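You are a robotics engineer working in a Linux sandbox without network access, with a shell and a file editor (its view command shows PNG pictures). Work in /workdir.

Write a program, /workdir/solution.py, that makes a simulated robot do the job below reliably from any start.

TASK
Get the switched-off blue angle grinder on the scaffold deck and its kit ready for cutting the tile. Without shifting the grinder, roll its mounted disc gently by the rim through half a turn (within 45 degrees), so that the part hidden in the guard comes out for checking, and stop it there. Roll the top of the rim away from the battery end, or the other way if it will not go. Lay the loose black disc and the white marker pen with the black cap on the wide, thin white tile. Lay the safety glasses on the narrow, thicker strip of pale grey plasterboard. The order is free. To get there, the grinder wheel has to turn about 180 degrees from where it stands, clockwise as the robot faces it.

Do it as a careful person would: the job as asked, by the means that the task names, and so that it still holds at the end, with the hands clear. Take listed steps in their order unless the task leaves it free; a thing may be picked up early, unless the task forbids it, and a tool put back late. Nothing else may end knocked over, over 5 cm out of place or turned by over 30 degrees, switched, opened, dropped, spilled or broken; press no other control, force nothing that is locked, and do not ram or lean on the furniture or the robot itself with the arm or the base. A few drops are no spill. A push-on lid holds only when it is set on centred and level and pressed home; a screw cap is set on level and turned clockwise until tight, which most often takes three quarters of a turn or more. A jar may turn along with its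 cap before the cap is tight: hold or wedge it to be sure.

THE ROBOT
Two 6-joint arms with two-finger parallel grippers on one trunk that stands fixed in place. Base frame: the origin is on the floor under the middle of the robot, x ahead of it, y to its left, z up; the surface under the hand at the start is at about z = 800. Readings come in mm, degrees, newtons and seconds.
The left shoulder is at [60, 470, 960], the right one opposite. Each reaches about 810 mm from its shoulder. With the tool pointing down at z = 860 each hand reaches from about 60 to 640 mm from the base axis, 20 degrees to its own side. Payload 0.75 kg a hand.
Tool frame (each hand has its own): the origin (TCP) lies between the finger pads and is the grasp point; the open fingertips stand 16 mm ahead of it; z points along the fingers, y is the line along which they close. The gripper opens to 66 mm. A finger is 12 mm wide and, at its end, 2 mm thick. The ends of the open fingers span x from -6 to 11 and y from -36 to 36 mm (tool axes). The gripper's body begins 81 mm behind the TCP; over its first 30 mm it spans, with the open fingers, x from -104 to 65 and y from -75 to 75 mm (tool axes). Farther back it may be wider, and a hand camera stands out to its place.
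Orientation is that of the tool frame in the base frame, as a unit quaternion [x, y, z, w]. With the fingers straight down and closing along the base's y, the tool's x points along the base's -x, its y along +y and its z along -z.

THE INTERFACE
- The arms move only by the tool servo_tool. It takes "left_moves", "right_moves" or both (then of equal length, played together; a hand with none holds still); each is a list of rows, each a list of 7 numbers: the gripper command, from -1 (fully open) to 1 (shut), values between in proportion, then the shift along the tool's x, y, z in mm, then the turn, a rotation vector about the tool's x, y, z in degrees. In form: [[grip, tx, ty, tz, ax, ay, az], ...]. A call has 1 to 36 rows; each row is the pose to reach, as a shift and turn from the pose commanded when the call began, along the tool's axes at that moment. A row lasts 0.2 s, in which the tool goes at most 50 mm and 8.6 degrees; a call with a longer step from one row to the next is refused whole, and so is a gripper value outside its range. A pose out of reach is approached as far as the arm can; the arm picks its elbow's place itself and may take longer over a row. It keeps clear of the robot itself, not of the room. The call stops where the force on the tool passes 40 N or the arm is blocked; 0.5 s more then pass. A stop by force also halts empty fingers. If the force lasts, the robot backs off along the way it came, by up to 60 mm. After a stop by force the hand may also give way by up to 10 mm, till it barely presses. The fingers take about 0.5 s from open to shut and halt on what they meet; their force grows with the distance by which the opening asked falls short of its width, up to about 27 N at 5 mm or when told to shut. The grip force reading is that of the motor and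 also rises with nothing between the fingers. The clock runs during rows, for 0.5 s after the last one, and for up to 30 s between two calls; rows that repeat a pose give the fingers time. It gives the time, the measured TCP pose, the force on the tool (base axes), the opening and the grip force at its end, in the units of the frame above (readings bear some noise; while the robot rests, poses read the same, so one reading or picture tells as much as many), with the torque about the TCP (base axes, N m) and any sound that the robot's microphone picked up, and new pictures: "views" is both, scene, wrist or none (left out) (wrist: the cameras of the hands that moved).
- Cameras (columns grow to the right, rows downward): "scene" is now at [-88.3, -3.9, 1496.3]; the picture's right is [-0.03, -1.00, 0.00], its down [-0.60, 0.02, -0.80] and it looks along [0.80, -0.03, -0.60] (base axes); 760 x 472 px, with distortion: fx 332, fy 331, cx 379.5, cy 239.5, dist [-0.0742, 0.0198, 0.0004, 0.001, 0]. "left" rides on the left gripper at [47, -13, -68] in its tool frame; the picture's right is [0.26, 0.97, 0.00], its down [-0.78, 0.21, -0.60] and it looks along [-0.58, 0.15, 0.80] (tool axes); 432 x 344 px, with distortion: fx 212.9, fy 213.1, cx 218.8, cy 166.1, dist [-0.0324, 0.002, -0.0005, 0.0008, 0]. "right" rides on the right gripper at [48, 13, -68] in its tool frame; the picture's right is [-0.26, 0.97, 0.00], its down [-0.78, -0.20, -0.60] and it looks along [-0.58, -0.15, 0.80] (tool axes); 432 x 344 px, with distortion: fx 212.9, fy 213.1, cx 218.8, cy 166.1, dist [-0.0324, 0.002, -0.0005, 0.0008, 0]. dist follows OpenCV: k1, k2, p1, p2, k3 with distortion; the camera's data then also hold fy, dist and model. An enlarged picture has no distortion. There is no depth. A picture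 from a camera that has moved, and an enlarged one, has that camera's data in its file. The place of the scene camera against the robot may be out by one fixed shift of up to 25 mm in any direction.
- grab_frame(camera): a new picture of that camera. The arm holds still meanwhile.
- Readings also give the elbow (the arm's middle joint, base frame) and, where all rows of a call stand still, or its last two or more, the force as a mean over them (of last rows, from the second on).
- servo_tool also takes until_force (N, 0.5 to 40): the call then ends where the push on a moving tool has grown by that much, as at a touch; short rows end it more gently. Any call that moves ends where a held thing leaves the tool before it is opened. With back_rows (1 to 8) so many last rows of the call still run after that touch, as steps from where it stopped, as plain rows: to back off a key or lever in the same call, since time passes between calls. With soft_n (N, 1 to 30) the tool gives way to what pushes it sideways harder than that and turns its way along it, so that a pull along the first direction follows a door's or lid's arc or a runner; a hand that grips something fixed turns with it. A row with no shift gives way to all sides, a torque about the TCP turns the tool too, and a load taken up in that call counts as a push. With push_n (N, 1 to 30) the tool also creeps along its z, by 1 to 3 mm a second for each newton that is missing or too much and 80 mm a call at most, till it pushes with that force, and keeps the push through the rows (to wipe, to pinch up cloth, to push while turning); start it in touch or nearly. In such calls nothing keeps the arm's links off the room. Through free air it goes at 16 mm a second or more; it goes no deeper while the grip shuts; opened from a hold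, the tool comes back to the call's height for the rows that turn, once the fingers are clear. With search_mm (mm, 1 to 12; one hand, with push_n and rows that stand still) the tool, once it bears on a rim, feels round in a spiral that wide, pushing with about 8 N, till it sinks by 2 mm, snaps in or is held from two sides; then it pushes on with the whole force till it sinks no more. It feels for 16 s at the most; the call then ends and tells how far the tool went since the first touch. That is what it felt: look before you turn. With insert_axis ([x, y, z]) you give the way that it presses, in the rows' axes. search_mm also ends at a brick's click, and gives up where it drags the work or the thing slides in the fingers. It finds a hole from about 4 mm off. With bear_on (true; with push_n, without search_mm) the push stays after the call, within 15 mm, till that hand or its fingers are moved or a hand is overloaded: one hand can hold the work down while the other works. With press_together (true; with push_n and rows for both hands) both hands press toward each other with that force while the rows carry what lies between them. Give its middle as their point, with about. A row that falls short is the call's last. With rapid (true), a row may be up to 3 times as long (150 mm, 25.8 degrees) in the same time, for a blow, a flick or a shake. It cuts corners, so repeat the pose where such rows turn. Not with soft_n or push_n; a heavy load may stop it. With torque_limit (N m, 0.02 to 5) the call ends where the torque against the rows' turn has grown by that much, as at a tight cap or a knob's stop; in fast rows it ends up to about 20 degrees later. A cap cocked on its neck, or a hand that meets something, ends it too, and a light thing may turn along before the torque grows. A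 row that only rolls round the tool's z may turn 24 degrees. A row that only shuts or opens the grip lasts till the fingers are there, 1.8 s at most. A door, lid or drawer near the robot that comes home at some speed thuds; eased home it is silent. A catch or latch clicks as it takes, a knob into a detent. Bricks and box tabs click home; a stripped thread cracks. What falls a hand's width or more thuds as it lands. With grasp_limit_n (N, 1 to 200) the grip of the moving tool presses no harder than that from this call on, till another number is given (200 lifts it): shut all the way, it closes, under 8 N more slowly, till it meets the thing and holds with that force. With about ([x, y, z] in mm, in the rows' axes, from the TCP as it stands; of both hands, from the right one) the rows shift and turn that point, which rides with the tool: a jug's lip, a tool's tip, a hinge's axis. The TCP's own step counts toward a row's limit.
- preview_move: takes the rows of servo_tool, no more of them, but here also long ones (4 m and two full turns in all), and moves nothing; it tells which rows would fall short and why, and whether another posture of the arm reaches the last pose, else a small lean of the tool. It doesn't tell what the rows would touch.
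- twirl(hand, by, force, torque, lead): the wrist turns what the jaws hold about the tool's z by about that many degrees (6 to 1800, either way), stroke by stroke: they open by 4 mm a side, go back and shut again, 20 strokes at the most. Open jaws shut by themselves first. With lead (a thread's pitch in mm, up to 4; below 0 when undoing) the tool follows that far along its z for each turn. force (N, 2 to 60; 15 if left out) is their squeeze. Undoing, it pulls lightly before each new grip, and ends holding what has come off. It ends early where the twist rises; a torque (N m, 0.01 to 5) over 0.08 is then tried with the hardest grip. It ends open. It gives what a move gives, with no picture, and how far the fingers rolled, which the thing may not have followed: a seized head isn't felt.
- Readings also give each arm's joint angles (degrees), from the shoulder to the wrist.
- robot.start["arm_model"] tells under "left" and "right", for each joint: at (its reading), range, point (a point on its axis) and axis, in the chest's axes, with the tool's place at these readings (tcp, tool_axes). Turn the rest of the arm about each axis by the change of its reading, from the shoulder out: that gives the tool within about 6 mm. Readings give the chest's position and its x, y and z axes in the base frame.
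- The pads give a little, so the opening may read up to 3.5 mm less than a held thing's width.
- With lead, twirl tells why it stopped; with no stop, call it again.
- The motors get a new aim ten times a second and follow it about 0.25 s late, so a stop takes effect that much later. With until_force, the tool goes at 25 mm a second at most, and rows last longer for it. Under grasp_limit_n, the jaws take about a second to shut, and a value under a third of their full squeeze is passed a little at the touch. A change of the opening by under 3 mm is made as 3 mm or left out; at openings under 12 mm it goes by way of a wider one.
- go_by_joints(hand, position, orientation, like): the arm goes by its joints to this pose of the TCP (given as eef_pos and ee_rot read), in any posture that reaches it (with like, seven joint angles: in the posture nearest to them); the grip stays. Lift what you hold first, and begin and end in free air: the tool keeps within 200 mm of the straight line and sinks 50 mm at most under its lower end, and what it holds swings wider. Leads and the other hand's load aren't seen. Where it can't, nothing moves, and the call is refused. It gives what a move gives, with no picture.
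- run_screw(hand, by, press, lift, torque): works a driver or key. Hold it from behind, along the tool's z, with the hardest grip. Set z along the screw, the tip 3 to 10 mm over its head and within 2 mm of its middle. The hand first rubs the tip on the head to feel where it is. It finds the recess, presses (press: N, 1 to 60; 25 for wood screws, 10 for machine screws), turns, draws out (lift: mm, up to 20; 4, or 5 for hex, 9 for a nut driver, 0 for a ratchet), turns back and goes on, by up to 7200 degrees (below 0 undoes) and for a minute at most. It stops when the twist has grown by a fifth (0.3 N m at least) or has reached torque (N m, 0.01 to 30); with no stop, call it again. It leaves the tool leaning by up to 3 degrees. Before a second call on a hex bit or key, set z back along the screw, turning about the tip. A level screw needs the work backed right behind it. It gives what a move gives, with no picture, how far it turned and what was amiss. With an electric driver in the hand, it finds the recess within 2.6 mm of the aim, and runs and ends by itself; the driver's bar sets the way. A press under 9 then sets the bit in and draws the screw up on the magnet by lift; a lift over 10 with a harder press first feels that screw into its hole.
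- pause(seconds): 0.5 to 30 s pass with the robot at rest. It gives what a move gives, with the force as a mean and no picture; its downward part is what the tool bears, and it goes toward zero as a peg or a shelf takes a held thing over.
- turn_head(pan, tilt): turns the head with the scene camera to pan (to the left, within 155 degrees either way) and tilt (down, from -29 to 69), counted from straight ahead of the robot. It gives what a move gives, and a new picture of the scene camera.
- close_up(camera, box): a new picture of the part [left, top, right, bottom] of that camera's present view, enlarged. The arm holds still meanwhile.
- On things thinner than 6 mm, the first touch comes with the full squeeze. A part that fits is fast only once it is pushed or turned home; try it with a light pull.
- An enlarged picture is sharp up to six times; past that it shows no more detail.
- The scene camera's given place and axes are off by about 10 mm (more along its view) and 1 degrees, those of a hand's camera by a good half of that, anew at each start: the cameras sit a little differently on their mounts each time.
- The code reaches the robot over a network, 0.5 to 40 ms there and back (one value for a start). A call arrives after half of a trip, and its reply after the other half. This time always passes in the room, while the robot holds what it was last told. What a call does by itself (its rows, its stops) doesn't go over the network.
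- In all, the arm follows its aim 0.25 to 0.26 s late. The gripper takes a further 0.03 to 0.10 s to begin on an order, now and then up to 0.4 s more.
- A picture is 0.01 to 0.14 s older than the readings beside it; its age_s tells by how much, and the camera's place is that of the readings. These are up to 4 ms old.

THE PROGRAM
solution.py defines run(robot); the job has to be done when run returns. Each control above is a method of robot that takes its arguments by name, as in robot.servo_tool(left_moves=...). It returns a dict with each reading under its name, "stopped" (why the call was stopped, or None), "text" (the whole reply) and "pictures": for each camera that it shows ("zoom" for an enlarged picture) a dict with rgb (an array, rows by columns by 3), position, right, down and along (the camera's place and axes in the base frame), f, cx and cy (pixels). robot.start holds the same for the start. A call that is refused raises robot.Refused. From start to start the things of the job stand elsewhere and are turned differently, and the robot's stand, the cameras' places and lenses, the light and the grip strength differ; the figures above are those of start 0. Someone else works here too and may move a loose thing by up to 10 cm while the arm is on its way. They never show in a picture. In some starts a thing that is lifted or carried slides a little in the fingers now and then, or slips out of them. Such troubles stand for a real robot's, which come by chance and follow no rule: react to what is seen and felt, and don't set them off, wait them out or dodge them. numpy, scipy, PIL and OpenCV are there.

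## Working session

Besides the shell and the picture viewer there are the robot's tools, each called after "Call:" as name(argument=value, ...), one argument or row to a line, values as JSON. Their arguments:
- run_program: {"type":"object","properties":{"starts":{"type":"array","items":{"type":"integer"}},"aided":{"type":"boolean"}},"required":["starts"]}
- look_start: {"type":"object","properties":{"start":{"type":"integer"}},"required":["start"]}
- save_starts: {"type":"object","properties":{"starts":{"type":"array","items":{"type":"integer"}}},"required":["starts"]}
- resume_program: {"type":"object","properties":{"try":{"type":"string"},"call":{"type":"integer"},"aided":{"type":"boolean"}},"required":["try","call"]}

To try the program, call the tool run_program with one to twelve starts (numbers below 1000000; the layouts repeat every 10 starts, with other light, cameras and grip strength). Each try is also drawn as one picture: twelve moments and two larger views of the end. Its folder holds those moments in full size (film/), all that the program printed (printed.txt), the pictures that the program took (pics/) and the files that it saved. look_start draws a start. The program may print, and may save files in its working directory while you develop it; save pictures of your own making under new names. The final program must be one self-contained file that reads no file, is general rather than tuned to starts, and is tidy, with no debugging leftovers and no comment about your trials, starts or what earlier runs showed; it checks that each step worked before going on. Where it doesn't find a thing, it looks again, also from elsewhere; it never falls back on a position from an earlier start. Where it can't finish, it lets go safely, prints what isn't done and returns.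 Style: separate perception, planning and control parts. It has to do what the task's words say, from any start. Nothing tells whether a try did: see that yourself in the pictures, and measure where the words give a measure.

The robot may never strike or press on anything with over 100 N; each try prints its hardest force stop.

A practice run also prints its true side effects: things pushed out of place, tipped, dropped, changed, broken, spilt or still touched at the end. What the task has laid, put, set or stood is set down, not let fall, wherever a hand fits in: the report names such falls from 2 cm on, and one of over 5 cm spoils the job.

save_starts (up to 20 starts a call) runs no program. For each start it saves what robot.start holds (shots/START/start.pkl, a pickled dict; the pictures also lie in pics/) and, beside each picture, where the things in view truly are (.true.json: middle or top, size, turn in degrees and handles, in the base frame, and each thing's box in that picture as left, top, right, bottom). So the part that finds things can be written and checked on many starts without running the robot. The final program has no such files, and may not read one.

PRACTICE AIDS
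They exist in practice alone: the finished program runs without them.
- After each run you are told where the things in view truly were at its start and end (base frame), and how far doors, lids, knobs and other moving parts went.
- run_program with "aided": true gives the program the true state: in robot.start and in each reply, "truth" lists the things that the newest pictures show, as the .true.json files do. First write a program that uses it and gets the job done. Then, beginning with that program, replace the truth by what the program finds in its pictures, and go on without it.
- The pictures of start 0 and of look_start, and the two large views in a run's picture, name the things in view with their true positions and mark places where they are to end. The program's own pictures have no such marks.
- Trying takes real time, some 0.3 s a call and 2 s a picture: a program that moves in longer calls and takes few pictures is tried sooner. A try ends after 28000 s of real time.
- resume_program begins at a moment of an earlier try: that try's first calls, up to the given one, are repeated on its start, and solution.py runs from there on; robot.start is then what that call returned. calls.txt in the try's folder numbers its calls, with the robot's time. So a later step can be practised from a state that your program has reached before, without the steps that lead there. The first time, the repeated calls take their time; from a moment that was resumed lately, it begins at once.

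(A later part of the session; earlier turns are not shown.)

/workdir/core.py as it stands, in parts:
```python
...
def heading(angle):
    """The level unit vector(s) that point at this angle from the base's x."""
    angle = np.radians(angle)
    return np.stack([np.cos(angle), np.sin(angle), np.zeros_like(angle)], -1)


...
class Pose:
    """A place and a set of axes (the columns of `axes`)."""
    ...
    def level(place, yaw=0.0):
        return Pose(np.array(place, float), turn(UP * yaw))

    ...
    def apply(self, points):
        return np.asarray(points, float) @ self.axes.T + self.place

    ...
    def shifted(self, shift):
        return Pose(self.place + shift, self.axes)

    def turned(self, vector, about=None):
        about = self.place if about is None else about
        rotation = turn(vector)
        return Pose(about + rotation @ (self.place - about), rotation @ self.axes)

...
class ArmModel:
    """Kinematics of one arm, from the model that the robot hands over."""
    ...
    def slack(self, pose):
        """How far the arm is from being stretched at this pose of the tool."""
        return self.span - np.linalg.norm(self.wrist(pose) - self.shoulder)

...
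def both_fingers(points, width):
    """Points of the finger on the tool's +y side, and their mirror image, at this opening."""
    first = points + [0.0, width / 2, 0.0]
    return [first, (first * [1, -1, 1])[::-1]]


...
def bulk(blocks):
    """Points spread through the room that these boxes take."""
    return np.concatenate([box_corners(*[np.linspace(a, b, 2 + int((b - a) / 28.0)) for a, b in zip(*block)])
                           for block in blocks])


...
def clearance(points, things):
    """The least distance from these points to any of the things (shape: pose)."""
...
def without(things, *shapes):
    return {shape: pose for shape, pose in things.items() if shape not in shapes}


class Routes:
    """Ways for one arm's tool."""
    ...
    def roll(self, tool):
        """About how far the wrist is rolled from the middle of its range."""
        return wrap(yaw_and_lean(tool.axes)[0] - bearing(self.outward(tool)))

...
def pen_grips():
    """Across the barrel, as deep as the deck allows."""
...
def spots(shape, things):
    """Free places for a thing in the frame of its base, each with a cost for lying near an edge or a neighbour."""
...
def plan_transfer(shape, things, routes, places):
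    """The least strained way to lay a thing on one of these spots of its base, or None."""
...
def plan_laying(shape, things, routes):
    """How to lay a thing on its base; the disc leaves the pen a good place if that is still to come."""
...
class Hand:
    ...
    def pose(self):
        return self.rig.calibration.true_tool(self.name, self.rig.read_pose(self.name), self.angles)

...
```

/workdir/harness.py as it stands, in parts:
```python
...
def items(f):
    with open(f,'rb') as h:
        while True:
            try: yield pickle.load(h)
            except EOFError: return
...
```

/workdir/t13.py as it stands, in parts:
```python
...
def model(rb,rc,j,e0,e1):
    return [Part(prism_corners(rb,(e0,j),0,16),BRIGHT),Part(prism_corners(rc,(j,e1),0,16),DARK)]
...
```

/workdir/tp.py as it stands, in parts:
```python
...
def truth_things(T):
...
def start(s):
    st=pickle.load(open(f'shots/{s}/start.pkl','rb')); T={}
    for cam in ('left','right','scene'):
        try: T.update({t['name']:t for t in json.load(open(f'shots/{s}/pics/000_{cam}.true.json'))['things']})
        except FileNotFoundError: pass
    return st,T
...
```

```bash
cd /workdir && cat > tc.py <<'EOF'
from tp import *
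rng=np.random.default_rng(int(sys.argv[2]) if len(sys.argv)>2 else 0)
shape={'d':DISC,'p':PEN,'g':GLASSES}[sys.argv[1]]
tot=0;bad=0;costs=[]
for s in range(10):
    st,T=start(s); th=truth_things(T); routes={h:Routes(ArmModel(st,h)) for h in HANDS}
    front=th[GRINDER].place[0]-150
    if shape is not DISC:
        p=plan_laying(DISC,th,routes); th[DISC]=th[TILE]@p.rest
    out=[]
    for k in range(14):
        while True:
            d=rng.uniform(50,100)*heading(rng.uniform(0,360)); pose=th[shape].shifted(d).turned(UP*rng.uniform(-10,10))
            pts=pose.apply(bulk(shape.blocks))
            if clearance(pts,without(th,shape))>8 and pose.place[0]>front+30: break
        t2={**th,shape:pose}
        p=plan_transfer(shape,t2,routes,spots(shape,t2)); tot+=1
        if p is None: bad+=1; out.append('NONE%s'%np.r_[pose.place[:2],pose.yaw].round().astype(int))
        else: costs.append(p.cost)
    print(s,th[shape].place[:2],' '.join(out),flush=True)
print(bad,'of',tot,np.percentile(costs,[50,75,90]))
EOF
export OMP_NUM_THREADS=1; (timeout 560 python3 tc.py d > tmp/d.txt; timeout 200 python3 tc.py g > tmp/g.txt) & timeout 560 python3 tc.py p > tmp/p.txt; wait; cat tmp/d.txt tmp/p.txt tmp/g.txt
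```

```text
0 [ 572. -327.] 
1 [ 522. -327.] 
2 [ 522. -277.] 
3 [ 572. -327.] 
4 [ 522. -377.] 
5 [ 572. -277.] 
6 [ 522. -227.] 
7 [ 522. -327.] 
8 [ 572. -277.] 
9 [ 522. -277.] 
0 of 140 [0.7 2.3 3.3]
0 [ 646. -134.] NONE[ 737 -115   41]
1 [ 544. -171.] 
2 [560. -66.] 
3 [626. -63.] NONE[ 694    7 -148] NONE[ 700  -74 -149] NONE[ 713 -107 -150] NONE[ 691  -23 -145] NONE[ 705  -60 -150] NONE[ 700  -18 -157]
4 [ 636. -109.] 
5 [ 647. -111.] NONE[588 -77  38] NONE[601 -80  27] NONE[565 -69  47] NONE[712 -67  35] NONE[ 565 -158   28]
6 [574.  23.] NONE[652  29  47] NONE[644  20  51] NONE[649  66  40]
7 [ 595. -166.] 
8 [593. -16.] NONE[572 -74  25] NONE[652 -27  24] NONE[534 -66  23]
9 [619. -55.] NONE[707 -89 147] NONE[676 -50 151]
20 of 140 [2.  3.1 5.8]
0 [366. 325.] 
1 [398. 261.] 
2 [373. 349.] 
3 [464. 259.] NONE[ 540  214 -142]
4 [371. 262.] 
5 [417. 320.] 
6 [362. 343.] 
7 [333. 276.] 
8 [386. 303.] 
9 [373. 295.] 
1 of 140 [0.1 0.2 0.9]
```

```bash
cd /workdir && cat > tc2.py <<'EOF'
from tp import *
import collections
C={0:[(737,-115,41)],3:[(694,7,-148),(700,-74,-149),(713,-107,-150),(691,-23,-145),(705,-60,-150),(700,-18,-157)],5:[(588,-77,38),(601,-80,27),(565,-69,47),(712,-67,35),(565,-158,28)],6:[(652,29,47),(644,20,51),(649,66,40)],8:[(572,-74,25),(652,-27,24),(534,-66,23)],9:[(707,-89,147),(676,-50,151)]}
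for s,cs in C.items():
    st,T=start(s); th=truth_things(T); routes={h:Routes(ArmModel(st,h)) for h in HANDS}
    for x,y,yaw in cs:
        pose=Pose.level([x,y,800],yaw); others=without(th,PEN,DISC); res=[]
        for skews in ((0,),(0,-15,15,-30,30,-45,45)):
          for vertical in (0,1):
            n=collections.Counter()
            for g in pen_grips():
                for sk in skews:
                    t=pose@g.pose; t=t.turned(UP*sk,t.apply(FINGER_END))
                    for h,r in routes.items():
                        if r.model.slack(t)<19 or abs(r.roll(t))>155: continue
                        body=t.apply(HAND_BODY)
                        if body[:,2].min()<818 or clearance(t.apply(np.concatenate(both_fingers(FINGER_HULL,g.opening))),without(others,TILE,STRIP))<3: continue
                        if all(clearance(body-b*t.axes[:,2],others)>10 for b in ((0,) if vertical else (0,25,55))): n[h[0]]+=1
            res.append('%d/%d'%(n['l'],n['r']))
        print(s,(x,y,yaw),res,flush=True)
print(routes['left'].model.span,routes['left'].model.hand_length)
EOF
python3 tc2.py
```

```text
0 (737, -115, 41) ['0/0', '0/0', '0/3', '0/3']
3 (694, 7, -148) ['0/0', '0/0', '0/0', '0/0']
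3 (700, -74, -149) ['0/2', '0/2', '0/36', '0/37']
3 (713, -107, -150) ['0/11', '0/11', '0/71', '0/72']
3 (691, -23, -145) ['0/0', '0/0', '0/0', '0/0']
3 (705, -60, -150) ['0/1', '0/1', '0/4', '0/4']
3 (700, -18, -157) ['0/0', '0/0', '0/0', '0/0']
5 (588, -77, 38) ['0/4', '0/9', '0/7', '0/50']
5 (601, -80, 27) ['0/4', '0/10', '0/17', '0/56']
5 (565, -69, 47) ['0/0', '0/4', '0/0', '0/20']
5 (712, -67, 35) ['0/0', '0/0', '0/2', '0/2']
5 (565, -158, 28) ['0/47', '0/51', '0/436', '0/444']
6 (652, 29, 47) ['0/0', '0/0', '0/0', '0/0']
6 (644, 20, 51) ['0/0', '0/0', '0/6', '0/6']
6 (649, 66, 40) ['0/0', '0/0', '15/0', '15/0']
8 (572, -74, 25) ['0/0', '0/11', '0/7', '0/41']
8 (652, -27, 24) ['0/0', '0/7', '0/3', '0/31']
8 (534, -66, 23) ['0/0', '0/0', '9/0', '9/0']
9 (707, -89, 147) ['0/0', '0/0', '0/0', '0/0']
9 (676, -50, 151) ['0/0', '0/0', '0/0', '0/0']
605.8077891308508 199.81451398734774
```

```bash
cd /workdir; ls; wc -l src/*.py; cat src/a_base.py src/g_plan.py
```

```text
__pycache__
brief.sh
build.sh
core.py
dev.py
dev_tail.py
full_dev.py
harness.py
lib0.py
mont.py
objv.py
ov.py
pics
runs
shots
showlog.sh
solution.py
src
start0
t1.py
t10.py
t11.py
t12.py
t13.py
t14.py
t15.py
t16.py
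t17.py
t18.py
t19.py
t2.py
t20.py
t20w.py
t21.py
t22.py
t23.py
t24.py
t25.py
t3.py
t4.py
t5.py
t6.py
t7.py
t8.py
t9.py
tab.py
tc.py
tc2.py
tmp
tp.py
  158 src/a_base.py
  124 src/b_camera.py
  145 src/c_fit.py
  253 src/d_calib.py
   95 src/e_shapes.py
  149 src/f_find.py
  327 src/g_plan.py
  201 src/h_control.py
  254 src/i_job.py
 1706 total
"""Get an angle grinder and its kit ready for cutting a tile.

The program has four parts: geometry, perception, planning and control.
Lengths are in mm, angles in degrees, and places in the robot's base frame.
"""
import contextlib
import copy
import itertools
from dataclasses import dataclass, field, replace

import cv2
import numpy as np
from scipy import ndimage
from scipy.optimize import least_squares, linprog
from scipy.spatial import cKDTree
from scipy.spatial.transform import Rotation

# =============================================================================
# Geometry
# =============================================================================

DECK_Z = 800.0
UP = np.array([0.0, 0.0, 1.0])
TOOL_DOWN = np.diag([-1.0, 1.0, -1.0])
HANDS = ("left", "right")


def unit(vectors):
    vectors = np.asarray(vectors, float)
    return vectors / np.maximum(np.linalg.norm(vectors, axis=-1, keepdims=True), 1e-12)


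def heading(angle):
    """The level unit vector(s) that point at this angle from the base's x."""
    angle = np.radians(angle)
    return np.stack([np.cos(angle), np.sin(angle), np.zeros_like(angle)], -1)


def bearing(vector):
    return float(np.degrees(np.arctan2(vector[1], vector[0])))


def wrap(angle, period=360.0):
    return (angle + period / 2) % period - period / 2


def turn(vector):
    """The rotation matrix of a rotation vector."""
    return cv2.Rodrigues(np.radians(np.asarray(vector, float)))[0]


def turn_of(matrix):
    """The rotation vector of a rotation matrix."""
    return Rotation.from_matrix(matrix).as_rotvec(degrees=True)


def at_height(point, z):
    return np.array([point[0], point[1], z], float)


def level_distance(a, b):
    return float(np.hypot(a[0] - b[0], a[1] - b[1]))


def nearest_rotation(matrix):
    u, _, vt = np.linalg.svd(np.asarray(matrix, float))
    return u @ vt


@dataclass
class Pose:
    """A place and a set of axes (the columns of `axes`)."""
    place: np.ndarray
    axes: np.ndarray

    @staticmethod
    def level(place, yaw=0.0):
        return Pose(np.array(place, float), turn(UP * yaw))

    @property
    def yaw(self):
        return bearing(self.axes[:, 0])

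    def apply(self, points):
        return np.asarray(points, float) @ self.axes.T + self.place

    def local(self, points):
        return (np.asarray(points, float) - self.place) @ self.axes

    def inverse(self):
        return Pose(-self.axes.T @ self.place, self.axes.T)

    def shifted(self, shift):
        return Pose(self.place + shift, self.axes)

    def turned(self, vector, about=None):
        about = self.place if about is None else about
        rotation = turn(vector)
        return Pose(about + rotation @ (self.place - about), rotation @ self.axes)

    def __matmul__(self, other):
        return Pose(self.apply(other.place), self.axes @ other.axes)


class ArmModel:
    """Kinematics of one arm, from the model that the robot hands over."""
    JOINTS = (0, 1, 3, 4, 5, 6)

    def __init__(self, start, hand):
        model = start["arm_model"][hand]
        chest = Pose(np.array(start["chest position"], float), np.array(start["chest axes"], float).T)
        self.zero = self.pick(model["at"])
        self.limits = self.pick(model["range"])
        self.points = chest.apply(self.pick(model["point"]))
        self.axes = unit(self.pick(model["axis"])) @ chest.axes.T
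        self.tool = chest @ Pose(np.array(model["tcp"], float), nearest_rotation(model["tool_axes"]).T)
        self.shoulder, elbow, wrist = self.points[[1, 2, 4]]
        self.span = np.linalg.norm(elbow - self.shoulder) + np.linalg.norm(wrist - elbow)
        self.hand_length = np.linalg.norm(self.tool.place - wrist)

    def pick(self, per_joint):
        return np.array([per_joint[i] for i in self.JOINTS], float)

    def forward(self, angles):
        """The tool's pose, and a point on and the axis of each joint."""
        link = Pose(np.zeros(3), np.eye(3))
        points, axes = [], []
        for point, axis, change in zip(self.points, self.axes, angles - self.zero):
            points.append(link.apply(point))
            axes.append(link.axes @ axis)
            rotation = turn(axis * change)
            link = link @ Pose(point - rotation @ point, rotation)
        return link @ self.tool, np.array(points), np.array(axes)

    def wrist(self, pose):
        return pose.place - self.hand_length * pose.axes[:, 2]

    def slack(self, pose):
        """How far the arm is from being stretched at this pose of the tool."""
        return self.span - np.linalg.norm(self.wrist(pose) - self.shoulder)

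    def inverse(self, pose, angles):
        """The joint angles near `angles` that reach a pose, or None."""
        for _ in range(20):
            now, points, axes = self.forward(angles)
            error = np.r_[pose.place - now.place, 3.0 * turn_of(pose.axes @ now.axes.T)]
            if np.linalg.norm(error) < 0.5:
                return angles
            jacobian = np.r_[np.radians(np.cross(axes, now.place - points).T), 3.0 * axes.T]
            step = np.linalg.solve(jacobian.T @ jacobian + 1e-3 * np.eye(6), jacobian.T @ error)
            angles = angles + step * min(1.0, 25.0 / np.abs(step).max())
        return None

    def margin(self, angles):
        """How far the nearest joint is from the end of its range."""
        return min((angles - self.limits[:, 0]).min(), (self.limits[:, 1] - angles).min())


# =============================================================================
# Planning
# =============================================================================

LEAST_SLACK = 16.0
CRUISE_Z = DECK_Z + 130.0
CARRY_Z = DECK_Z + 36.0
STAND_OFF = 55.0
LEAST_INSET = {DISC: 45.0, PEN: 18.0, GLASSES: 15.0}

# The hand behind the fingers, in the tool's frame: rail, bracket, camera and wrist.
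HAND_BLOCKS = (((-31, -76, -88), (31, 76, -58)), ((-116, -25, -150), (-30, 25, -84)),
               ((32, -28, -90), (66, 28, -56)), ((-40, -40, -200), (40, 40, -88)))


def bulk(blocks):
    """Points spread through the room that these boxes take."""
    return np.concatenate([box_corners(*[np.linspace(a, b, 2 + int((b - a) / 28.0)) for a, b in zip(*block)])
                           for block in blocks])


HAND_BODY = bulk(HAND_BLOCKS)


def tool_axes(yaw, lean=np.zeros(3)):
    """A tool that points down, turned by `yaw` and then tipped by a level rotation vector."""
    return turn(lean) @ turn(UP * yaw) @ TOOL_DOWN


def yaw_and_lean(axes):
    pointing = axes[:, 2]
    lean = unit(np.cross(-UP, pointing)) * np.degrees(np.arccos(np.clip(-pointing[2], -1.0, 1.0)))
    return bearing((turn(-lean) @ axes @ TOOL_DOWN)[:, 0]), lean


def tool_with_tips_at(point, axes):
    return Pose(point - axes @ FINGER_END, axes)


def backed_off(tool, distance):
    return tool.shifted(-distance * tool.axes[:, 2])


def hand_points(width):
    return np.concatenate([HAND_BODY, *both_fingers(FINGER_HULL, width)])


def clearance(points, things):
    """The least distance from these points to any of the things (shape: pose)."""
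    gaps = [np.inf]
    for shape, pose in things.items():
        local = pose.local(points)
        gaps += [np.linalg.norm(local - np.clip(local, low, high), axis=1).min() for low, high in shape.blocks]
    return min(gaps)


def without(things, *shapes):
    return {shape: pose for shape, pose in things.items() if shape not in shapes}


class Routes:
    """Ways for one arm's tool."""

    def __init__(self, model):
        self.model = model

    def outward(self, tool):
        return unit(at_height(self.model.wrist(tool) - self.model.shoulder, 0.0))

    def roll(self, tool):
        """About how far the wrist is rolled from the middle of its range."""
        return wrap(yaw_and_lean(tool.axes)[0] - bearing(self.outward(tool)))

    def line(self, start, goal, step):
        """Poses from one to another, turning the way round that the wrist allows."""
        ends = np.array([[*p.place, bearing(self.outward(p)) + self.roll(p), *yaw_and_lean(p.axes)[1]]
                         for p in (start, goal)])
        change = ends[1] - ends[0]
        swing = abs(change[3]) + np.linalg.norm(change[4:])
        count = int(np.ceil(max(np.linalg.norm(change[:3]) / step, swing / min(6.0, 0.4 * step), 1e-3)))
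        return [Pose(row[:3], tool_axes(row[3], row[4:])) for row in np.linspace(*ends, count + 1)[1:]]

    def through(self, corners, step):
        return [pose for a, b in zip(corners, corners[1:]) for pose in self.line(a, b, step)]

    def reaches(self, tool):
        if self.model.slack(tool) < LEAST_SLACK or abs(self.roll(tool)) > 155.0:
            return False
        angles = self.model.zero
        for pose in [*self.line(self.model.tool, tool, 30.0)[::4], tool]:
            angles = self.model.inverse(self.drawn_in(pose), angles)
            if angles is None:
                return False
        return self.model.margin(angles) > 8.0

    def drawn_in(self, tool):
        while self.model.slack(tool) < LEAST_SLACK:
            tool = tool.shifted(-2.0 * self.outward(tool))
        return tool

    def leant_out(self, tool):
        for _ in range(30):
            if self.model.slack(tool) >= LEAST_SLACK:
                break
            tool = tool.turned(np.cross(self.outward(tool), UP))
        return self.drawn_in(tool)

    def overhead(self, start, goal):
        """The way of an empty hand: up, across above everything, and down."""
        tops = [tool.shifted(UP * max(0.0, CRUISE_Z - tool.apply(hand_points(OPEN_WIDTH))[:, 2].min()))
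                for tool in (start, goal)]
        return [self.drawn_in(pose) for pose in self.through([start, *tops, goal], 30.0)]

    def low(self, start, goal, load, things):
        """The way of a hand with a load (points in the tool's frame): close over the deck, round the grinder."""
        tall = {GRINDER: things[GRINDER]} if GRINDER in things else {}
        aside = unit(np.cross(goal.place - start.place, UP))
        if tall and aside @ (things[GRINDER].apply([-40.0, -140.0, 0.0]) - start.place) > 0:
            aside = -aside
        points = np.r_[load, hand_points(OPEN_WIDTH)]

        def carried(tool, swerve):
            tool = self.leant_out(at_carrying_height(tool.shifted(swerve * aside)))
            return at_carrying_height(tool)

        def at_carrying_height(tool):
            return tool.shifted(UP * (CARRY_Z - tool.apply(load)[:, 2].min()))

        way = [start, *self.line(start, goal, 12.0)]
        wanted = min(22.0, *(clearance(carried(end, 0.0).apply(points), tall) - 1.0 for end in (start, goal)))
        swerves = np.array([next((s for s in np.arange(0.0, 200.0, 5.0)
                                  if clearance(carried(tool, s).apply(points), tall) >= wanted), np.nan)
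                            for tool in way])
        if np.isnan(swerves).any():
            return None
        steps = np.abs(np.subtract.outer(*[np.arange(len(way))] * 2))
        swerves = (swerves - 8.0 * steps).max(1)
        corners = [start, carried(start, 0.0), *map(carried, way, swerves), carried(goal, 0.0)]
        return self.through(corners, 20.0)


@dataclass
class Grip:
    """How the tool holds a thing: its pose in the thing's frame, and what the fingers do."""
    pose: Pose
    width: float
    opening: float
    force: float
    cost: float

    def holds(self, reading):
        """Whether this reading of the opening tells of the thing between the fingers."""
        return max(self.width - 6.0, 0.7) < reading < self.width + 5.0


def disc_grips():
    """One finger in the bore and one on the rim."""
    inner = BORE_RADIUS - 1.5
    for side, flip, lean in itertools.product(range(0, 360, 15), (90, -90), range(-30, 31, 5)):
        axes = tool_axes(side + flip) @ turn([0.0, lean, 0.0])
        tips = heading(side) * (DISC_RADIUS + inner) / 2 + UP * (0.3 + 5.0 * abs(np.sin(np.radians(lean))))
        tips += at_height(6.0 * axes[:, 2], 0.0)
        yield Grip(tool_with_tips_at(tips, axes), DISC_RADIUS - inner, DISC_RADIUS - inner + 14.0, 200.0,
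                   (lean / 12.0) ** 2)


def pen_grips():
    """Across the barrel, as deep as the deck allows."""
    for flip, along, pitch, roll in itertools.product((0, 180), (-48, -25, 0, 35, 48), range(-45, 46, 5), range(-30, 31, 5)):
        axes = turn([roll, 0.0, 0.0]) @ turn([0.0, pitch, 0.0]) @ tool_axes(flip)
        depth = (PEN_RADIUS - 1.0 - np.abs(axes[2, :2]) @ [5.0, PEN_RADIUS]) / -axes[2, 2]
        if depth > 2.0:
            tips = np.array([along, 0.0, PEN_RADIUS]) + depth * axes[:, 2]
            yield Grip(tool_with_tips_at(tips, axes), 2 * PEN_RADIUS, 38.0 - abs(roll) / 3.0, 200.0,
                       (pitch / 35.0) ** 2 + (roll / 14.0) ** 2 + (along / 45.0) ** 2)


def glasses_grips():
    """On the brow bar, with the fingers sloping like the lens under it."""
    bridge = GLASSES_FRAME[5]
    for end, flip, lean in itertools.product(GLASSES_FRAME[[4, 6]], (90, -90), (30, 35, 40, 45)):
        bar = unit(end - bridge)
        ahead = unit(np.cross(bar, UP)) * np.sign(bar[1])
        axes = tool_axes(bearing(ahead) + flip, np.cross(ahead, UP) * lean)
        yield Grip(tool_with_tips_at(bridge + 12.0 * bar + 11.0 * axes[:, 2], axes), 5.0, 24.0, 14.0,
                   ((lean - 36.0) / 10.0) ** 2)


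GRIPS = {DISC: disc_grips, PEN: pen_grips, GLASSES: glasses_grips}


def is_laid(shape, things):
    """Whether a thing lies flat on its base, with its middle well inside the edges."""
    base = BASES[shape]
    if shape not in things or base not in things:
        return False
    middle = things[base].local(settled(shape, things[shape], things).place)
    corner = base.blocks[0][1]
    return bool(np.all(np.abs(middle[:2]) < corner[:2] - LEAST_INSET[shape]) and abs(middle[2] - corner[2]) < 1.0)


def spots(shape, things):
    """Free places for a thing in the frame of its base, each with a cost for lying near an edge or a neighbour."""
    base = things[BASES[shape]]
    neighbours = {other: base.inverse() @ pose for other, pose in without(things, shape).items() if other in BASES}
    if shape is GLASSES:
        return [(Pose.level([x, 0.0, STRIP_THICKNESS], yaw).shifted(-10.0 * heading(yaw)), (x / 40.0) ** 2)
                for x, yaw in itertools.product((-30.0, 0.0, 30.0), (90, -90))]
    if shape is DISC:
        grid = itertools.product((-17.0, 0.0, 17.0), (-32.0, 32.0), [0])
    else:
        grid = itertools.product(range(-60, 61, 10), range(-80, 81, 10), range(0, 180, 15))
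    found = {}
    for x, y, yaw in grid:
        pose = Pose.level([x, y, TILE_THICKNESS], yaw)
        inset = (TILE_HALF - np.abs(pose.apply(shape.corners)[:, :2])).min()
        if inset > 6.0:
            gap = clearance(pose.apply(bulk(shape.blocks)), neighbours)
            if gap > 10.0:
                found[x, y, yaw] = (pose, (8.0 / inset) ** 2 + (14.0 / gap) ** 2)
    return list(found.values())


def lies(shape, spot):
    """The ways in which a thing can lie on a spot and look the same."""
    if shape is DISC:
        return [spot.turned(UP * yaw) for yaw in range(0, 360, 15)]
    if shape is PEN:
        return [spot.turned(UP * yaw).turned(spot.axes[:, 0] * roll, spot.place + UP * PEN_RADIUS)
                for yaw, roll in itertools.product((0, 180), range(-45, 46, 5))]
    return [spot]


@dataclass
class Transfer:
    """Which hand takes a thing how, and where it lays it (in the frame of its base)."""
    shape: Shape
    hand: str
    grip: Grip
    rest: Pose
    cost: float


def strain(model, wrists):
    """A cost that grows as the arm stretches to bring its wrist to these places."""
    slack = model.span - np.linalg.norm(wrists - model.shoulder, axis=-1)
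    return np.where(slack < LEAST_SLACK + 3.0, np.inf, (np.maximum(40.0 - slack, 0.0) / 20.0) ** 2)


def has_room(routes, tool, opening, things):
    """Whether the hand gets to this pose along its fingers without touching anything else."""
    body = tool.apply(HAND_BODY)
    fingers = tool.apply(np.concatenate(both_fingers(FINGER_HULL, opening)))
    return (body[:, 2].min() > DECK_Z + 18.0 and clearance(fingers, without(things, TILE, STRIP)) > 3.0
            and all(clearance(body - back * tool.axes[:, 2], things) > 10.0 for back in (0.0, 25.0, STAND_OFF))
            and routes.reaches(tool))


def plan_transfer(shape, things, routes, places):
    """The least strained way to lay a thing on one of these spots of its base, or None."""
    rests = [(pose, cost) for spot, cost in places for pose in lies(shape, spot)]
    if not rests:
        return None
    others = without(things, shape)
    goals = [things[BASES[shape]] @ pose for pose, _ in rests]
    goal_axes, goal_places = np.array([g.axes for g in goals]), np.array([g.place for g in goals])
    rest_costs = np.array([cost for _, cost in rests])
    options = []
    for grip, (hand, arm) in itertools.product(GRIPS[shape](), routes.items()):
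        pick = things[shape] @ grip.pose
        cost = grip.cost + strain(arm.model, arm.model.wrist(pick))
        if np.isfinite(cost):
            costs = cost + (arm.roll(pick) / 150.0) ** 2 + rest_costs
            costs += strain(arm.model, goal_places + goal_axes @ arm.model.wrist(grip.pose))
            if shape is PEN:
                costs += (goal_axes[:, 2] @ grip.pose.axes[:, 1] / 0.35) ** 2
            options += [(costs[k], hand, grip, k) for k in np.argsort(costs)[:8] if np.isfinite(costs[k])]
    blocked = set()
    for cost, hand, grip, k in sorted(options, key=lambda option: option[0]):
        arm, pick, place = routes[hand], things[shape] @ grip.pose, goals[k] @ grip.pose
        if (hand, id(grip)) in blocked or not has_room(arm, pick, grip.opening, others):
            blocked.add((hand, id(grip)))
        elif (has_room(arm, place, grip.width + 10.0, others)
              and arm.low(pick, place, grip.pose.local(bulk(shape.blocks)), others)):
            return Transfer(shape, hand, grip, rests[k][0], cost)
    return None


def plan_laying(shape, things, routes):
    """How to lay a thing on its base; the disc leaves the pen a good place if that is still to come."""
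    if shape is not DISC or PEN not in things or is_laid(PEN, things):
        return plan_transfer(shape, things, routes, spots(shape, things))
    plans = []
    for spot in spots(DISC, things):
        plan = plan_transfer(DISC, things, routes, [spot])
        if plan:
            after = plan_laying(PEN, {**things, DISC: things[TILE] @ plan.rest}, routes)
            plans.append((plan.cost + (after.cost if after else 100.0), plan))
    return min(plans, key=lambda entry: entry[0])[1] if plans else None


def wheel_pinch(grinder, model, start, sweep):
    """The pose in which the tool pinches the wheel's rim `start` degrees off its top, to roll it by `sweep`.

    Angles count toward the battery. The tool is as upright as the arm's reach allows.
    """
    axis = np.array([1.0, 0.0, 0.0])
    tips = WHEEL_CENTRE + turn(axis * start) @ UP * (WHEEL_RADIUS - 10.0)
    for tilt in sorted(range(-30, 31, 3), key=abs):
        pinch = grinder @ tool_with_tips_at(tips, tool_axes(90.0, axis * (tilt - sweep / 2)))
        if all(model.slack(backed_off(tool, 25.0)) > LEAST_SLACK + 10.0 for tool in wheel_arc(grinder, pinch, sweep)):
            return pinch
    return None


def wheel_arc(grinder, pinch, sweep):
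    """The poses of a tool that rolls with the wheel."""
    angles = np.linspace(0.0, sweep, 1 + int(np.ceil(abs(sweep) / 2.5)))
    return [pinch.turned(grinder.axes[:, 0] * angle, grinder.apply(WHEEL_CENTRE)) for angle in angles]


def rim_angle(grinder, tool):
    """Where the fingers hold the rim, counted from the wheel's top toward the battery."""
    _, y, z = grinder.local(tool.apply(FINGER_END - [0.0, 0.0, 4.0])) - WHEEL_CENTRE
    return float(np.degrees(np.arctan2(-y, z)))
```

```bash
cd /workdir; cat src/h_control.py src/i_job.py
```

```text
# =============================================================================
# Control
# =============================================================================

class Setback(Exception):
    """A step did not go as planned."""


class Rig:
    """The robot, its newest readings and its calibration."""

    def __init__(self, robot):
        self.robot = robot
        self.readings = dict(robot.start)
        models = {name: ArmModel(robot.start, name) for name in HANDS}
        mounts = {name: self.read_pose(name).inverse() @ View(robot.start["pictures"][name], name).pose
                  for name in HANDS}
        self.calibration = Calibration(models, mounts)
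        self.hands = {name: Hand(self, name, models[name]) for name in HANDS}
        self.overview = None

    def call(self, control, **arguments):
        try:
            reply = getattr(self.robot, control)(**arguments)
        except self.robot.Refused as refusal:
            raise Setback(f"the robot refused {control}: {refusal}") from refusal
        self.readings.update(reply)
        return reply

    def read_pose(self, hand):
        return Pose(np.array(self.readings[f"{hand}_eef_pos"], float),
                    Rotation.from_quat(self.readings[f"{hand}_ee_rot"]).as_matrix())

    def face_deck(self):
        self.overview = View(self.call("turn_head", pan=0, tilt=48)["pictures"]["scene"], "scene")

    def enlarge(self, view, point, span):
        """A new, enlarged picture around a point, `span` mm wide there."""
        zoom = np.clip(view.size[0] / (span * view.pixels_per_mm(point)), 1.2, 6.0)
        size = view.size / zoom
        corner = np.clip(view.project(point) - size / 2, 0, view.size - size)
        reply = self.call("close_up", camera=view.camera, box=[int(v) for v in (*corner, *(corner + size))])
        return View(reply["pictures"]["zoom"], view.camera)

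    def head_view(self, point, span):
        """An enlarged picture of the head's camera, with the arms marked as being in the way."""
        view = self.calibration.corrected(self.enlarge(self.overview, point, span))
        return view.seen_from(view.pose, [hull for hand in self.hands.values() for hull in hand.hulls()])


class Hand:
    """Moves one hand to true poses, and looks through its camera.

    Friction lets a joint follow only once its aim is some way ahead of it. `lead`
    keeps track of that way, so that it can be taken up at once when a joint turns back.
    """
    FRICTION = np.array([0.12, 0.5, 0.35, 0.1, 0.22, 0.0])
    FRICTION_BY_REACH = np.array([0.0, 0.75, 0.0, 0.0, 0.0, 0.0])
    MOST_WIND_UP = np.array([0.0, 1.0, 0.5, 0.0, 0.0, 0.0])

    def __init__(self, rig, name, model):
        self.rig, self.name, self.model = rig, name, model
        self.routes = Routes(model)
        self.side = 1.0 if name == "left" else -1.0
        self.opening = OPEN_WIDTH
        self.lead = np.zeros(6)

    @property
    def angles(self):
        return self.model.pick(self.rig.readings[f"{self.name}_joint angles"])

    @property
    def width(self):
        return self.rig.readings[f"{self.name}_gripper_width"]

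    @property
    def pose(self):
        return self.rig.calibration.true_tool(self.name, self.rig.read_pose(self.name), self.angles)

    def hulls(self):
        """Convex pieces that hold the hand and the arm."""
        tool = self.pose
        joints = self.model.forward(self.angles)[1]
        ball = rounded_box((-50, 50), (-50, 50), (-50, 50), 20)
        spine = [joints[1], joints[2], joints[4], backed_off(tool, 130.0).place]
        return [*(np.r_[a + ball, b + ball] for a, b in zip(spine, spine[1:])),
                *(tool.apply(box_corners(*np.transpose(block))) for block in HAND_BLOCKS),
                *map(tool.apply, both_fingers(FINGER_HULL, self.width))]

    def look(self, references=()):
        picture = self.rig.call("grab_frame", camera=self.name)["pictures"][self.name]
        return self.rig.calibration.learn(View(picture, self.name), self.angles, self.width, references)

    def _friction(self, tool):
        reach = level_distance(self.model.wrist(tool), self.model.shoulder) / self.model.span
        return self.FRICTION + reach * self.FRICTION_BY_REACH

    def _rows(self, poses):
        """Rows that take the tool through these true poses, with the joints' angles and lead at their end."""
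        start, angles, lead = self.rig.read_pose(self.name), self.angles, self.lead
        offset = self.pose.inverse() @ start
        rows = []
        for pose in poses:
            reached = self.model.inverse(pose @ offset, angles)
            if reached is not None:
                friction = self._friction(pose)
                lead = np.clip(lead + 6.0 * (reached - angles), np.minimum(lead, -friction), np.maximum(lead, friction))
                angles, read = reached, pose @ offset
                offset = self.rig.calibration.true_tool(self.name, read, angles).inverse() @ read
            take_up = self.model.forward(angles)[0].inverse() @ self.model.forward(angles + lead - self.lead)[0]
            step = start.inverse() @ pose @ offset @ take_up
            rows.append(np.r_[step.place, turn_of(step.axes)])
        return rows, angles, lead

    def _play(self, rows, **options):
        grip = 1.0 - 2.0 * self.opening / OPEN_WIDTH
        steps = [np.zeros(6)]
        for row in rows:
            change = row - steps[-1]
            count = int(max(np.linalg.norm(change[:3]) / 45.0, np.linalg.norm(change[3:]) / 8.0)) + 1
            steps += list(np.linspace(steps[-1], row, count + 1)[1:])
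        moves = [[grip, *map(float, step)] for step in steps[1:]]
        return self.rig.call("servo_tool", **{f"{self.name}_moves": moves}, **options)["stopped"]

    def _go(self, poses):
        """One call through these poses; returns why it was stopped, or None."""
        before = self.angles
        rows, aim, lead = self._rows(poses)
        stopped = self._play(rows)
        friction, way, gone = self._friction(self.pose), np.sign(lead), self.angles - before
        short = np.abs(gone) < 4.0
        ahead = way * (lead + short * (aim - self.angles))
        ahead = np.where(way * gone > 0.15, np.maximum(ahead, np.minimum(way * lead, friction)), ahead)
        self.lead = np.zeros(6) if stopped else way * np.clip(ahead, -friction, friction + short * self.MOST_WIND_UP)
        return stopped

    def follow(self, poses, at_once=16):
        """Go through these poses; each call also makes up for the miss so far.

        On a stretched arm the joints' friction alone can read as enough force for a
        stop, so such a stop is believed only when it comes again.
        """
        for part in np.array_split(np.arange(len(poses)), -(-len(poses) // at_once)):
            leg = [poses[k] for k in part]
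            stopped = self._go(leg)
            if stopped and "force" in stopped and self.model.slack(self.pose) < 90.0:
                nearest = np.argmin([np.linalg.norm(pose.place - self.pose.place) for pose in leg])
                corners = [self.pose, *leg[nearest:]]
                stopped = self._go(self.routes.through(corners, 15.0))
            if stopped:
                raise Setback(f"the {self.name} arm {stopped}")

    def slide(self, goal, step=10.0):
        self.follow(self.routes.line(self.pose, goal, step))

    def close_in(self, goal, way, distances):
        """Near a pose in stages along one way, so that the joints' friction keeps its direction."""
        for distance in distances:
            self.slide(goal.shifted(-distance * way), 4.0)

    def miss(self, goal, way):
        """How far the fingertips are beside the line on which they close in on a pose."""
        return np.linalg.norm(np.cross(self.pose.apply(FINGER_END) - goal.apply(FINGER_END), way))

    def line_up(self, goal, way, distance, within):
        """Stand this far short of a pose, and well in line with it."""
        for _ in range(4):
            self.close_in(goal, way, distance + np.array([12.0, 6.0, 0.0]))
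            if self.miss(goal, way) <= within:
                return
            self.slide(goal.shifted(-(distance + 22.0) * way))
        raise Setback(f"the {self.name} hand does not get in line")

    def touch_down(self, goal):
        """Lower the tool to a pose on the deck, and on till the deck stops it."""
        self.close_in(goal, -UP, (5.0,))
        for depth in (1.5, 5.0, 8.5):
            self.close_in(goal, -UP, (-depth,))
            if self.pose.place[2] - goal.place[2] + depth > 2.5:
                return

    def draw_back(self, distance=STAND_OFF):
        """Take the fingers off what they have let go of."""
        start = self.pose
        way = unit(UP - 2.0 * start.axes[:, 2])
        self.close_in(start, -way, (6.0, 22.0))
        self.slide(self.routes.drawn_in(start.shifted(distance * way)))

    def travel(self, goal):
        self.follow(self.routes.overhead(self.pose, goal))

    def set_opening(self, opening, **options):
        self.opening = min(opening, OPEN_WIDTH)
        self._play([np.zeros(6)] * 3, **options)

    def park(self):
        rest = Pose(np.array([300.0, 540.0 * self.side, DECK_Z + 280.0]), TOOL_DOWN)
        if level_distance(self.pose.place, rest.place) > 30.0:
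            self.travel(rest)


# =============================================================================
# The job
# =============================================================================

WORK_CENTRE, WORK_HALF = np.array([520.0, 0.0, DECK_Z]), np.array([290.0, 580.0])

# Poses that show the deck to the left hand's camera: x, y, yaw, lean and the way of the lean.
TOUR = ((430, 330, 0, 0, 0), (430, 220, -45, 0, 0), (400, 150, -100, 0, 0), (400, 150, -160, 0, 0),
        (400, 200, -90, 20, -90), (480, 130, -30, 30, -30), (420, 200, 20, 20, 90), (400, 220, 70, 0, 0))

HALF_TURN, STROKE = 180.0, 38.0
MOST_TRIES = 8


class Job:
    def __init__(self, robot):
        self.rig = Rig(robot)
        self.hands = self.rig.hands
        self.things = {}
        self.load = None
        self.rolled = 0.0
        self.direction = 1.0

    # ---- Looking ----

    def deck_views(self):
        """Overlapping pictures of the whole deck from the head, with both hands out of the way."""
        for hand in self.hands.values():
            hand.park()
        return [self.rig.enlarge(self.rig.overview, at_height([480.0, y], DECK_Z), 760.0) for y in (-300, 0, 300)]

    def tour(self, hand, references=()):
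        """Views of a hand's camera from several places over the deck."""
        for x, y, yaw, lean, way in TOUR:
            axes = tool_axes(yaw * hand.side, lean * np.cross(heading(way * hand.side), UP))
            hand.travel(Pose(np.array([x, y * hand.side, DECK_Z + 175.0]), axes))
            yield hand.look(references)
            references = ()

    def calibrate(self):
        calibration = self.rig.calibration
        self.rig.face_deck()
        overviews = self.deck_views()
        for view in overviews:
            calibration.learn(view)
        for hand in self.hands.values():
            references = [Plan(view, *view.footprint(), 3.0, DECK_Z) for view in map(calibration.corrected, overviews)]
            calibration.learn_fingers(hand.name, list(self.tour(hand, references)))
            hand.park()

    def survey(self):
        """Find all the things anew from the head."""
        views = [self.rig.calibration.corrected(view) for view in self.deck_views()]
        chart = Chart(views, WORK_CENTRE, WORK_HALF)
        known, self.things = self.things, {}
        for shape in THINGS:
            pose = search(shape, chart, self.things, known.get(shape))
            if pose is not None:
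                self.things[shape] = pose
        if len(self.things) < len(THINGS):
            self.seek(known)

    def seek(self, known):
        """Look through the hands' cameras for what the head does not show."""
        for hand in self.hands.values():
            for view in self.tour(hand):
                chart = Chart([view], *view.footprint())
                for shape in (shape for shape in THINGS if shape not in self.things):
                    pose = search(shape, chart, self.things, known.get(shape))
                    if pose is not None:
                        self.things[shape] = pose
                if len(self.things) == len(THINGS):
                    return
            hand.park()

    def refine(self, shape, views):
        """Sharpen a thing's pose from close pictures."""
        fit = fit_near(shape, self.things[shape], views, shape.rise)
        if fit.support < LEAST_SUPPORT:
            raise Setback(f"the {shape.name} is not where it was")
        self.things[shape] = fit.pose

    def undone(self):
        """The things whose part of the job is still to do."""
        wheel = [GRINDER] if abs(self.rolled) < HALF_TURN - 8.0 else []
        return [shape for shape in BASES if not is_laid(shape, self.things)] + wheel

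    # ---- Laying things on their bases ----

    def lay(self, shape):
        plan = plan_laying(shape, self.things, {name: hand.routes for name, hand in self.hands.items()})
        if plan is None:
            raise Setback(f"no hand can take the {shape.name} to the {BASES[shape].name}")
        hand = self.hands[plan.hand]
        base = BASES[shape]
        hand.opening = OPEN_WIDTH
        hand.travel(backed_off(self.things[base] @ plan.rest @ plan.grip.pose, 100.0))
        self.refine(base, [hand.look()])
        hold = self.pick(hand, shape, plan.grip)
        goal = self.things[base] @ plan.rest @ hold.pose
        self.carry(hand, shape, hold, goal)
        self.set_down(hand, shape, hold, goal)

    def pick(self, hand, shape, grip):
        """Take a thing between the fingers, and return the grip as it has turned out."""
        hand.travel(backed_off(self.things[shape] @ grip.pose, 90.0))
        self.refine(shape, [hand.look()])
        for distance in (STAND_OFF, 32.0):
            hand.slide(backed_off(self.things[shape] @ grip.pose, distance))
            self.refine(shape, [hand.look()])
        hand.opening = grip.opening
        grasp = self.things[shape] @ grip.pose
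        if shape is GLASSES:
            hand.line_up(grasp, grasp.axes[:, 2], 14.0, 3.0)
            hand.close_in(grasp, grasp.axes[:, 2], (6.0, 0.0))
        else:
            hand.line_up(grasp, -UP, 12.0, 2.5)
            hand.touch_down(grasp)
            hand.opening = grip.width + 6.0
            hand.slide(Pose(at_height(grasp.place, hand.pose.place[2] - 2.0), grasp.axes))
        hand.set_opening(0.0, grasp_limit_n=grip.force)
        if not grip.holds(hand.width):
            raise Setback(f"the {shape.name} is not between the fingers")
        higher = (hand.pose.place - grasp.place)[2]
        hold = replace(grip, pose=grip.pose.shifted(self.things[shape].axes[2] * min(higher, 1.0)))
        self.load = (hand, shape, hold)
        return hold

    def carry(self, hand, shape, hold, goal):
        way = hand.routes.low(hand.pose, goal, hold.pose.local(bulk(shape.blocks)), without(self.things, shape))
        if way is None:
            raise Setback(f"there is no way for the {shape.name}")
        hand.follow(way[:2])
        hand.follow(way[1:], 5)
        if not hold.holds(hand.width):
            raise Setback(f"the {shape.name} has slipped")

    def set_down(self, hand, shape, hold, goal):
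        hand.close_in(goal, -UP, (14.0, 6.0, -1.0))
        self.things[shape] = hand.pose @ hold.pose.inverse()
        self.load = None
        hand.set_opening(hold.width + 14.0)
        hand.draw_back()

    # ---- Rolling the wheel ----

    def roll_wheel(self):
        hand = max(self.hands.values(), key=lambda h: -level_distance(h.model.shoulder, self.things[GRINDER].place))
        self.study_wheel(hand)
        while GRINDER in self.undone():
            sweep = np.clip(self.direction * HALF_TURN - self.rolled, -STROKE, STROKE)
            if self.stroke(hand, sweep) / sweep < 0.3:
                self.direction = -self.direction
                raise Setback("the wheel will not go this way")

    def study_wheel(self, hand):
        hand.opening = OPEN_WIDTH
        views = []
        for yaw in (0.0, 45.0, 90.0):
            tool = self.things[GRINDER] @ Pose(WHEEL_CENTRE + UP * 95.0 - 25.0 * heading(yaw), tool_axes(yaw))
            hand.travel(hand.routes.drawn_in(tool))
            views.append(hand.look())
        self.refine(GRINDER, views)

    def stroke(self, hand, sweep):
        """Pinch the rim, roll it and let go; returns how far the fingers took it."""
        grinder = self.things[GRINDER]
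        pinch = wheel_pinch(grinder, hand.model, -2.0 - sweep / 2, sweep)
        if pinch is None:
            raise Setback("the wheel is out of reach")
        hand.slide(backed_off(pinch, 36.0), 15.0)
        hand.opening = 22.0
        hand.line_up(pinch, pinch.axes[:, 2], 14.0, 2.5)
        hand.close_in(pinch, pinch.axes[:, 2], (6.0, 0.0))
        hand.set_opening(0.0, grasp_limit_n=8.0)
        if not 2.0 < hand.width < WHEEL_THICKNESS + 5.0:
            raise Setback("the wheel's rim is not between the fingers")
        before = rim_angle(grinder, hand.pose)
        try:
            hand.follow(wheel_arc(grinder, hand.pose, sweep)[1:], 20)
        finally:
            gone = rim_angle(grinder, hand.pose) - before
            self.rolled += gone
        hand.set_opening(22.0)
        hand.slide(backed_off(hand.pose, 30.0), 6.0)
        return gone

    # ---- The whole ----

    def let_go(self):
        """Put down what a hand still holds, and lift the hands clear."""
        if self.load:
            hand, shape, hold = self.load
            if hold.holds(hand.width):
                held = hand.pose @ hold.pose.inverse()
                self.set_down(hand, shape, hold, hand.pose.shifted(settled(shape, held, self.things).place - held.place))
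            self.load = None
        for hand in self.hands.values():
            if hand.pose.place[2] < CRUISE_Z:
                hand.set_opening(hand.width + 14.0)
                hand.draw_back()

    def attempt(self, step, *arguments):
        """Run a step and tell whether it went through; after a setback, let go safely."""
        try:
            step(*arguments)
            return True
        except Setback as setback:
            print(f"Setback: {setback}.")
        with contextlib.suppress(Setback):
            self.let_go()
        return False

    def persist(self, step):
        return any(self.attempt(step) for _ in range(3))

    def see_to(self, shape):
        """Do one thing's part of the job."""
        for needed in (shape, BASES.get(shape, shape), GRINDER):
            if needed not in self.things:
                raise Setback(f"the {needed.name} is not to be seen")
        if shape is GRINDER:
            self.roll_wheel()
        else:
            self.lay(shape)

    def work(self):
        """Look, do a step that is still undone, and look again, till none is left."""
        if not self.persist(self.calibrate):
            return
        tries = dict.fromkeys([*BASES, GRINDER], 0)
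        while self.persist(self.survey):
            steps = [shape for shape in self.undone() if tries[shape] < MOST_TRIES]
            if not steps:
                return
            shape = min(steps, key=lambda step: tries[step] // 3)
            tries[shape] += 1
            self.attempt(self.see_to, shape)

    def report(self):
        undone = self.undone()
        for shape in undone:
            if shape is GRINDER:
                print(f"Not done: the wheel has turned by {abs(self.rolled):.0f} of {HALF_TURN:.0f} degrees.")
            else:
                print(f"Not done: the {shape.name} is not seen lying on the {BASES[shape].name}.")
        if not undone:
            print(f"Done: all three things are laid, and the wheel has turned by {abs(self.rolled):.0f} degrees.")


def run(robot):
    job = Job(robot)
    job.work()
    job.report()
```

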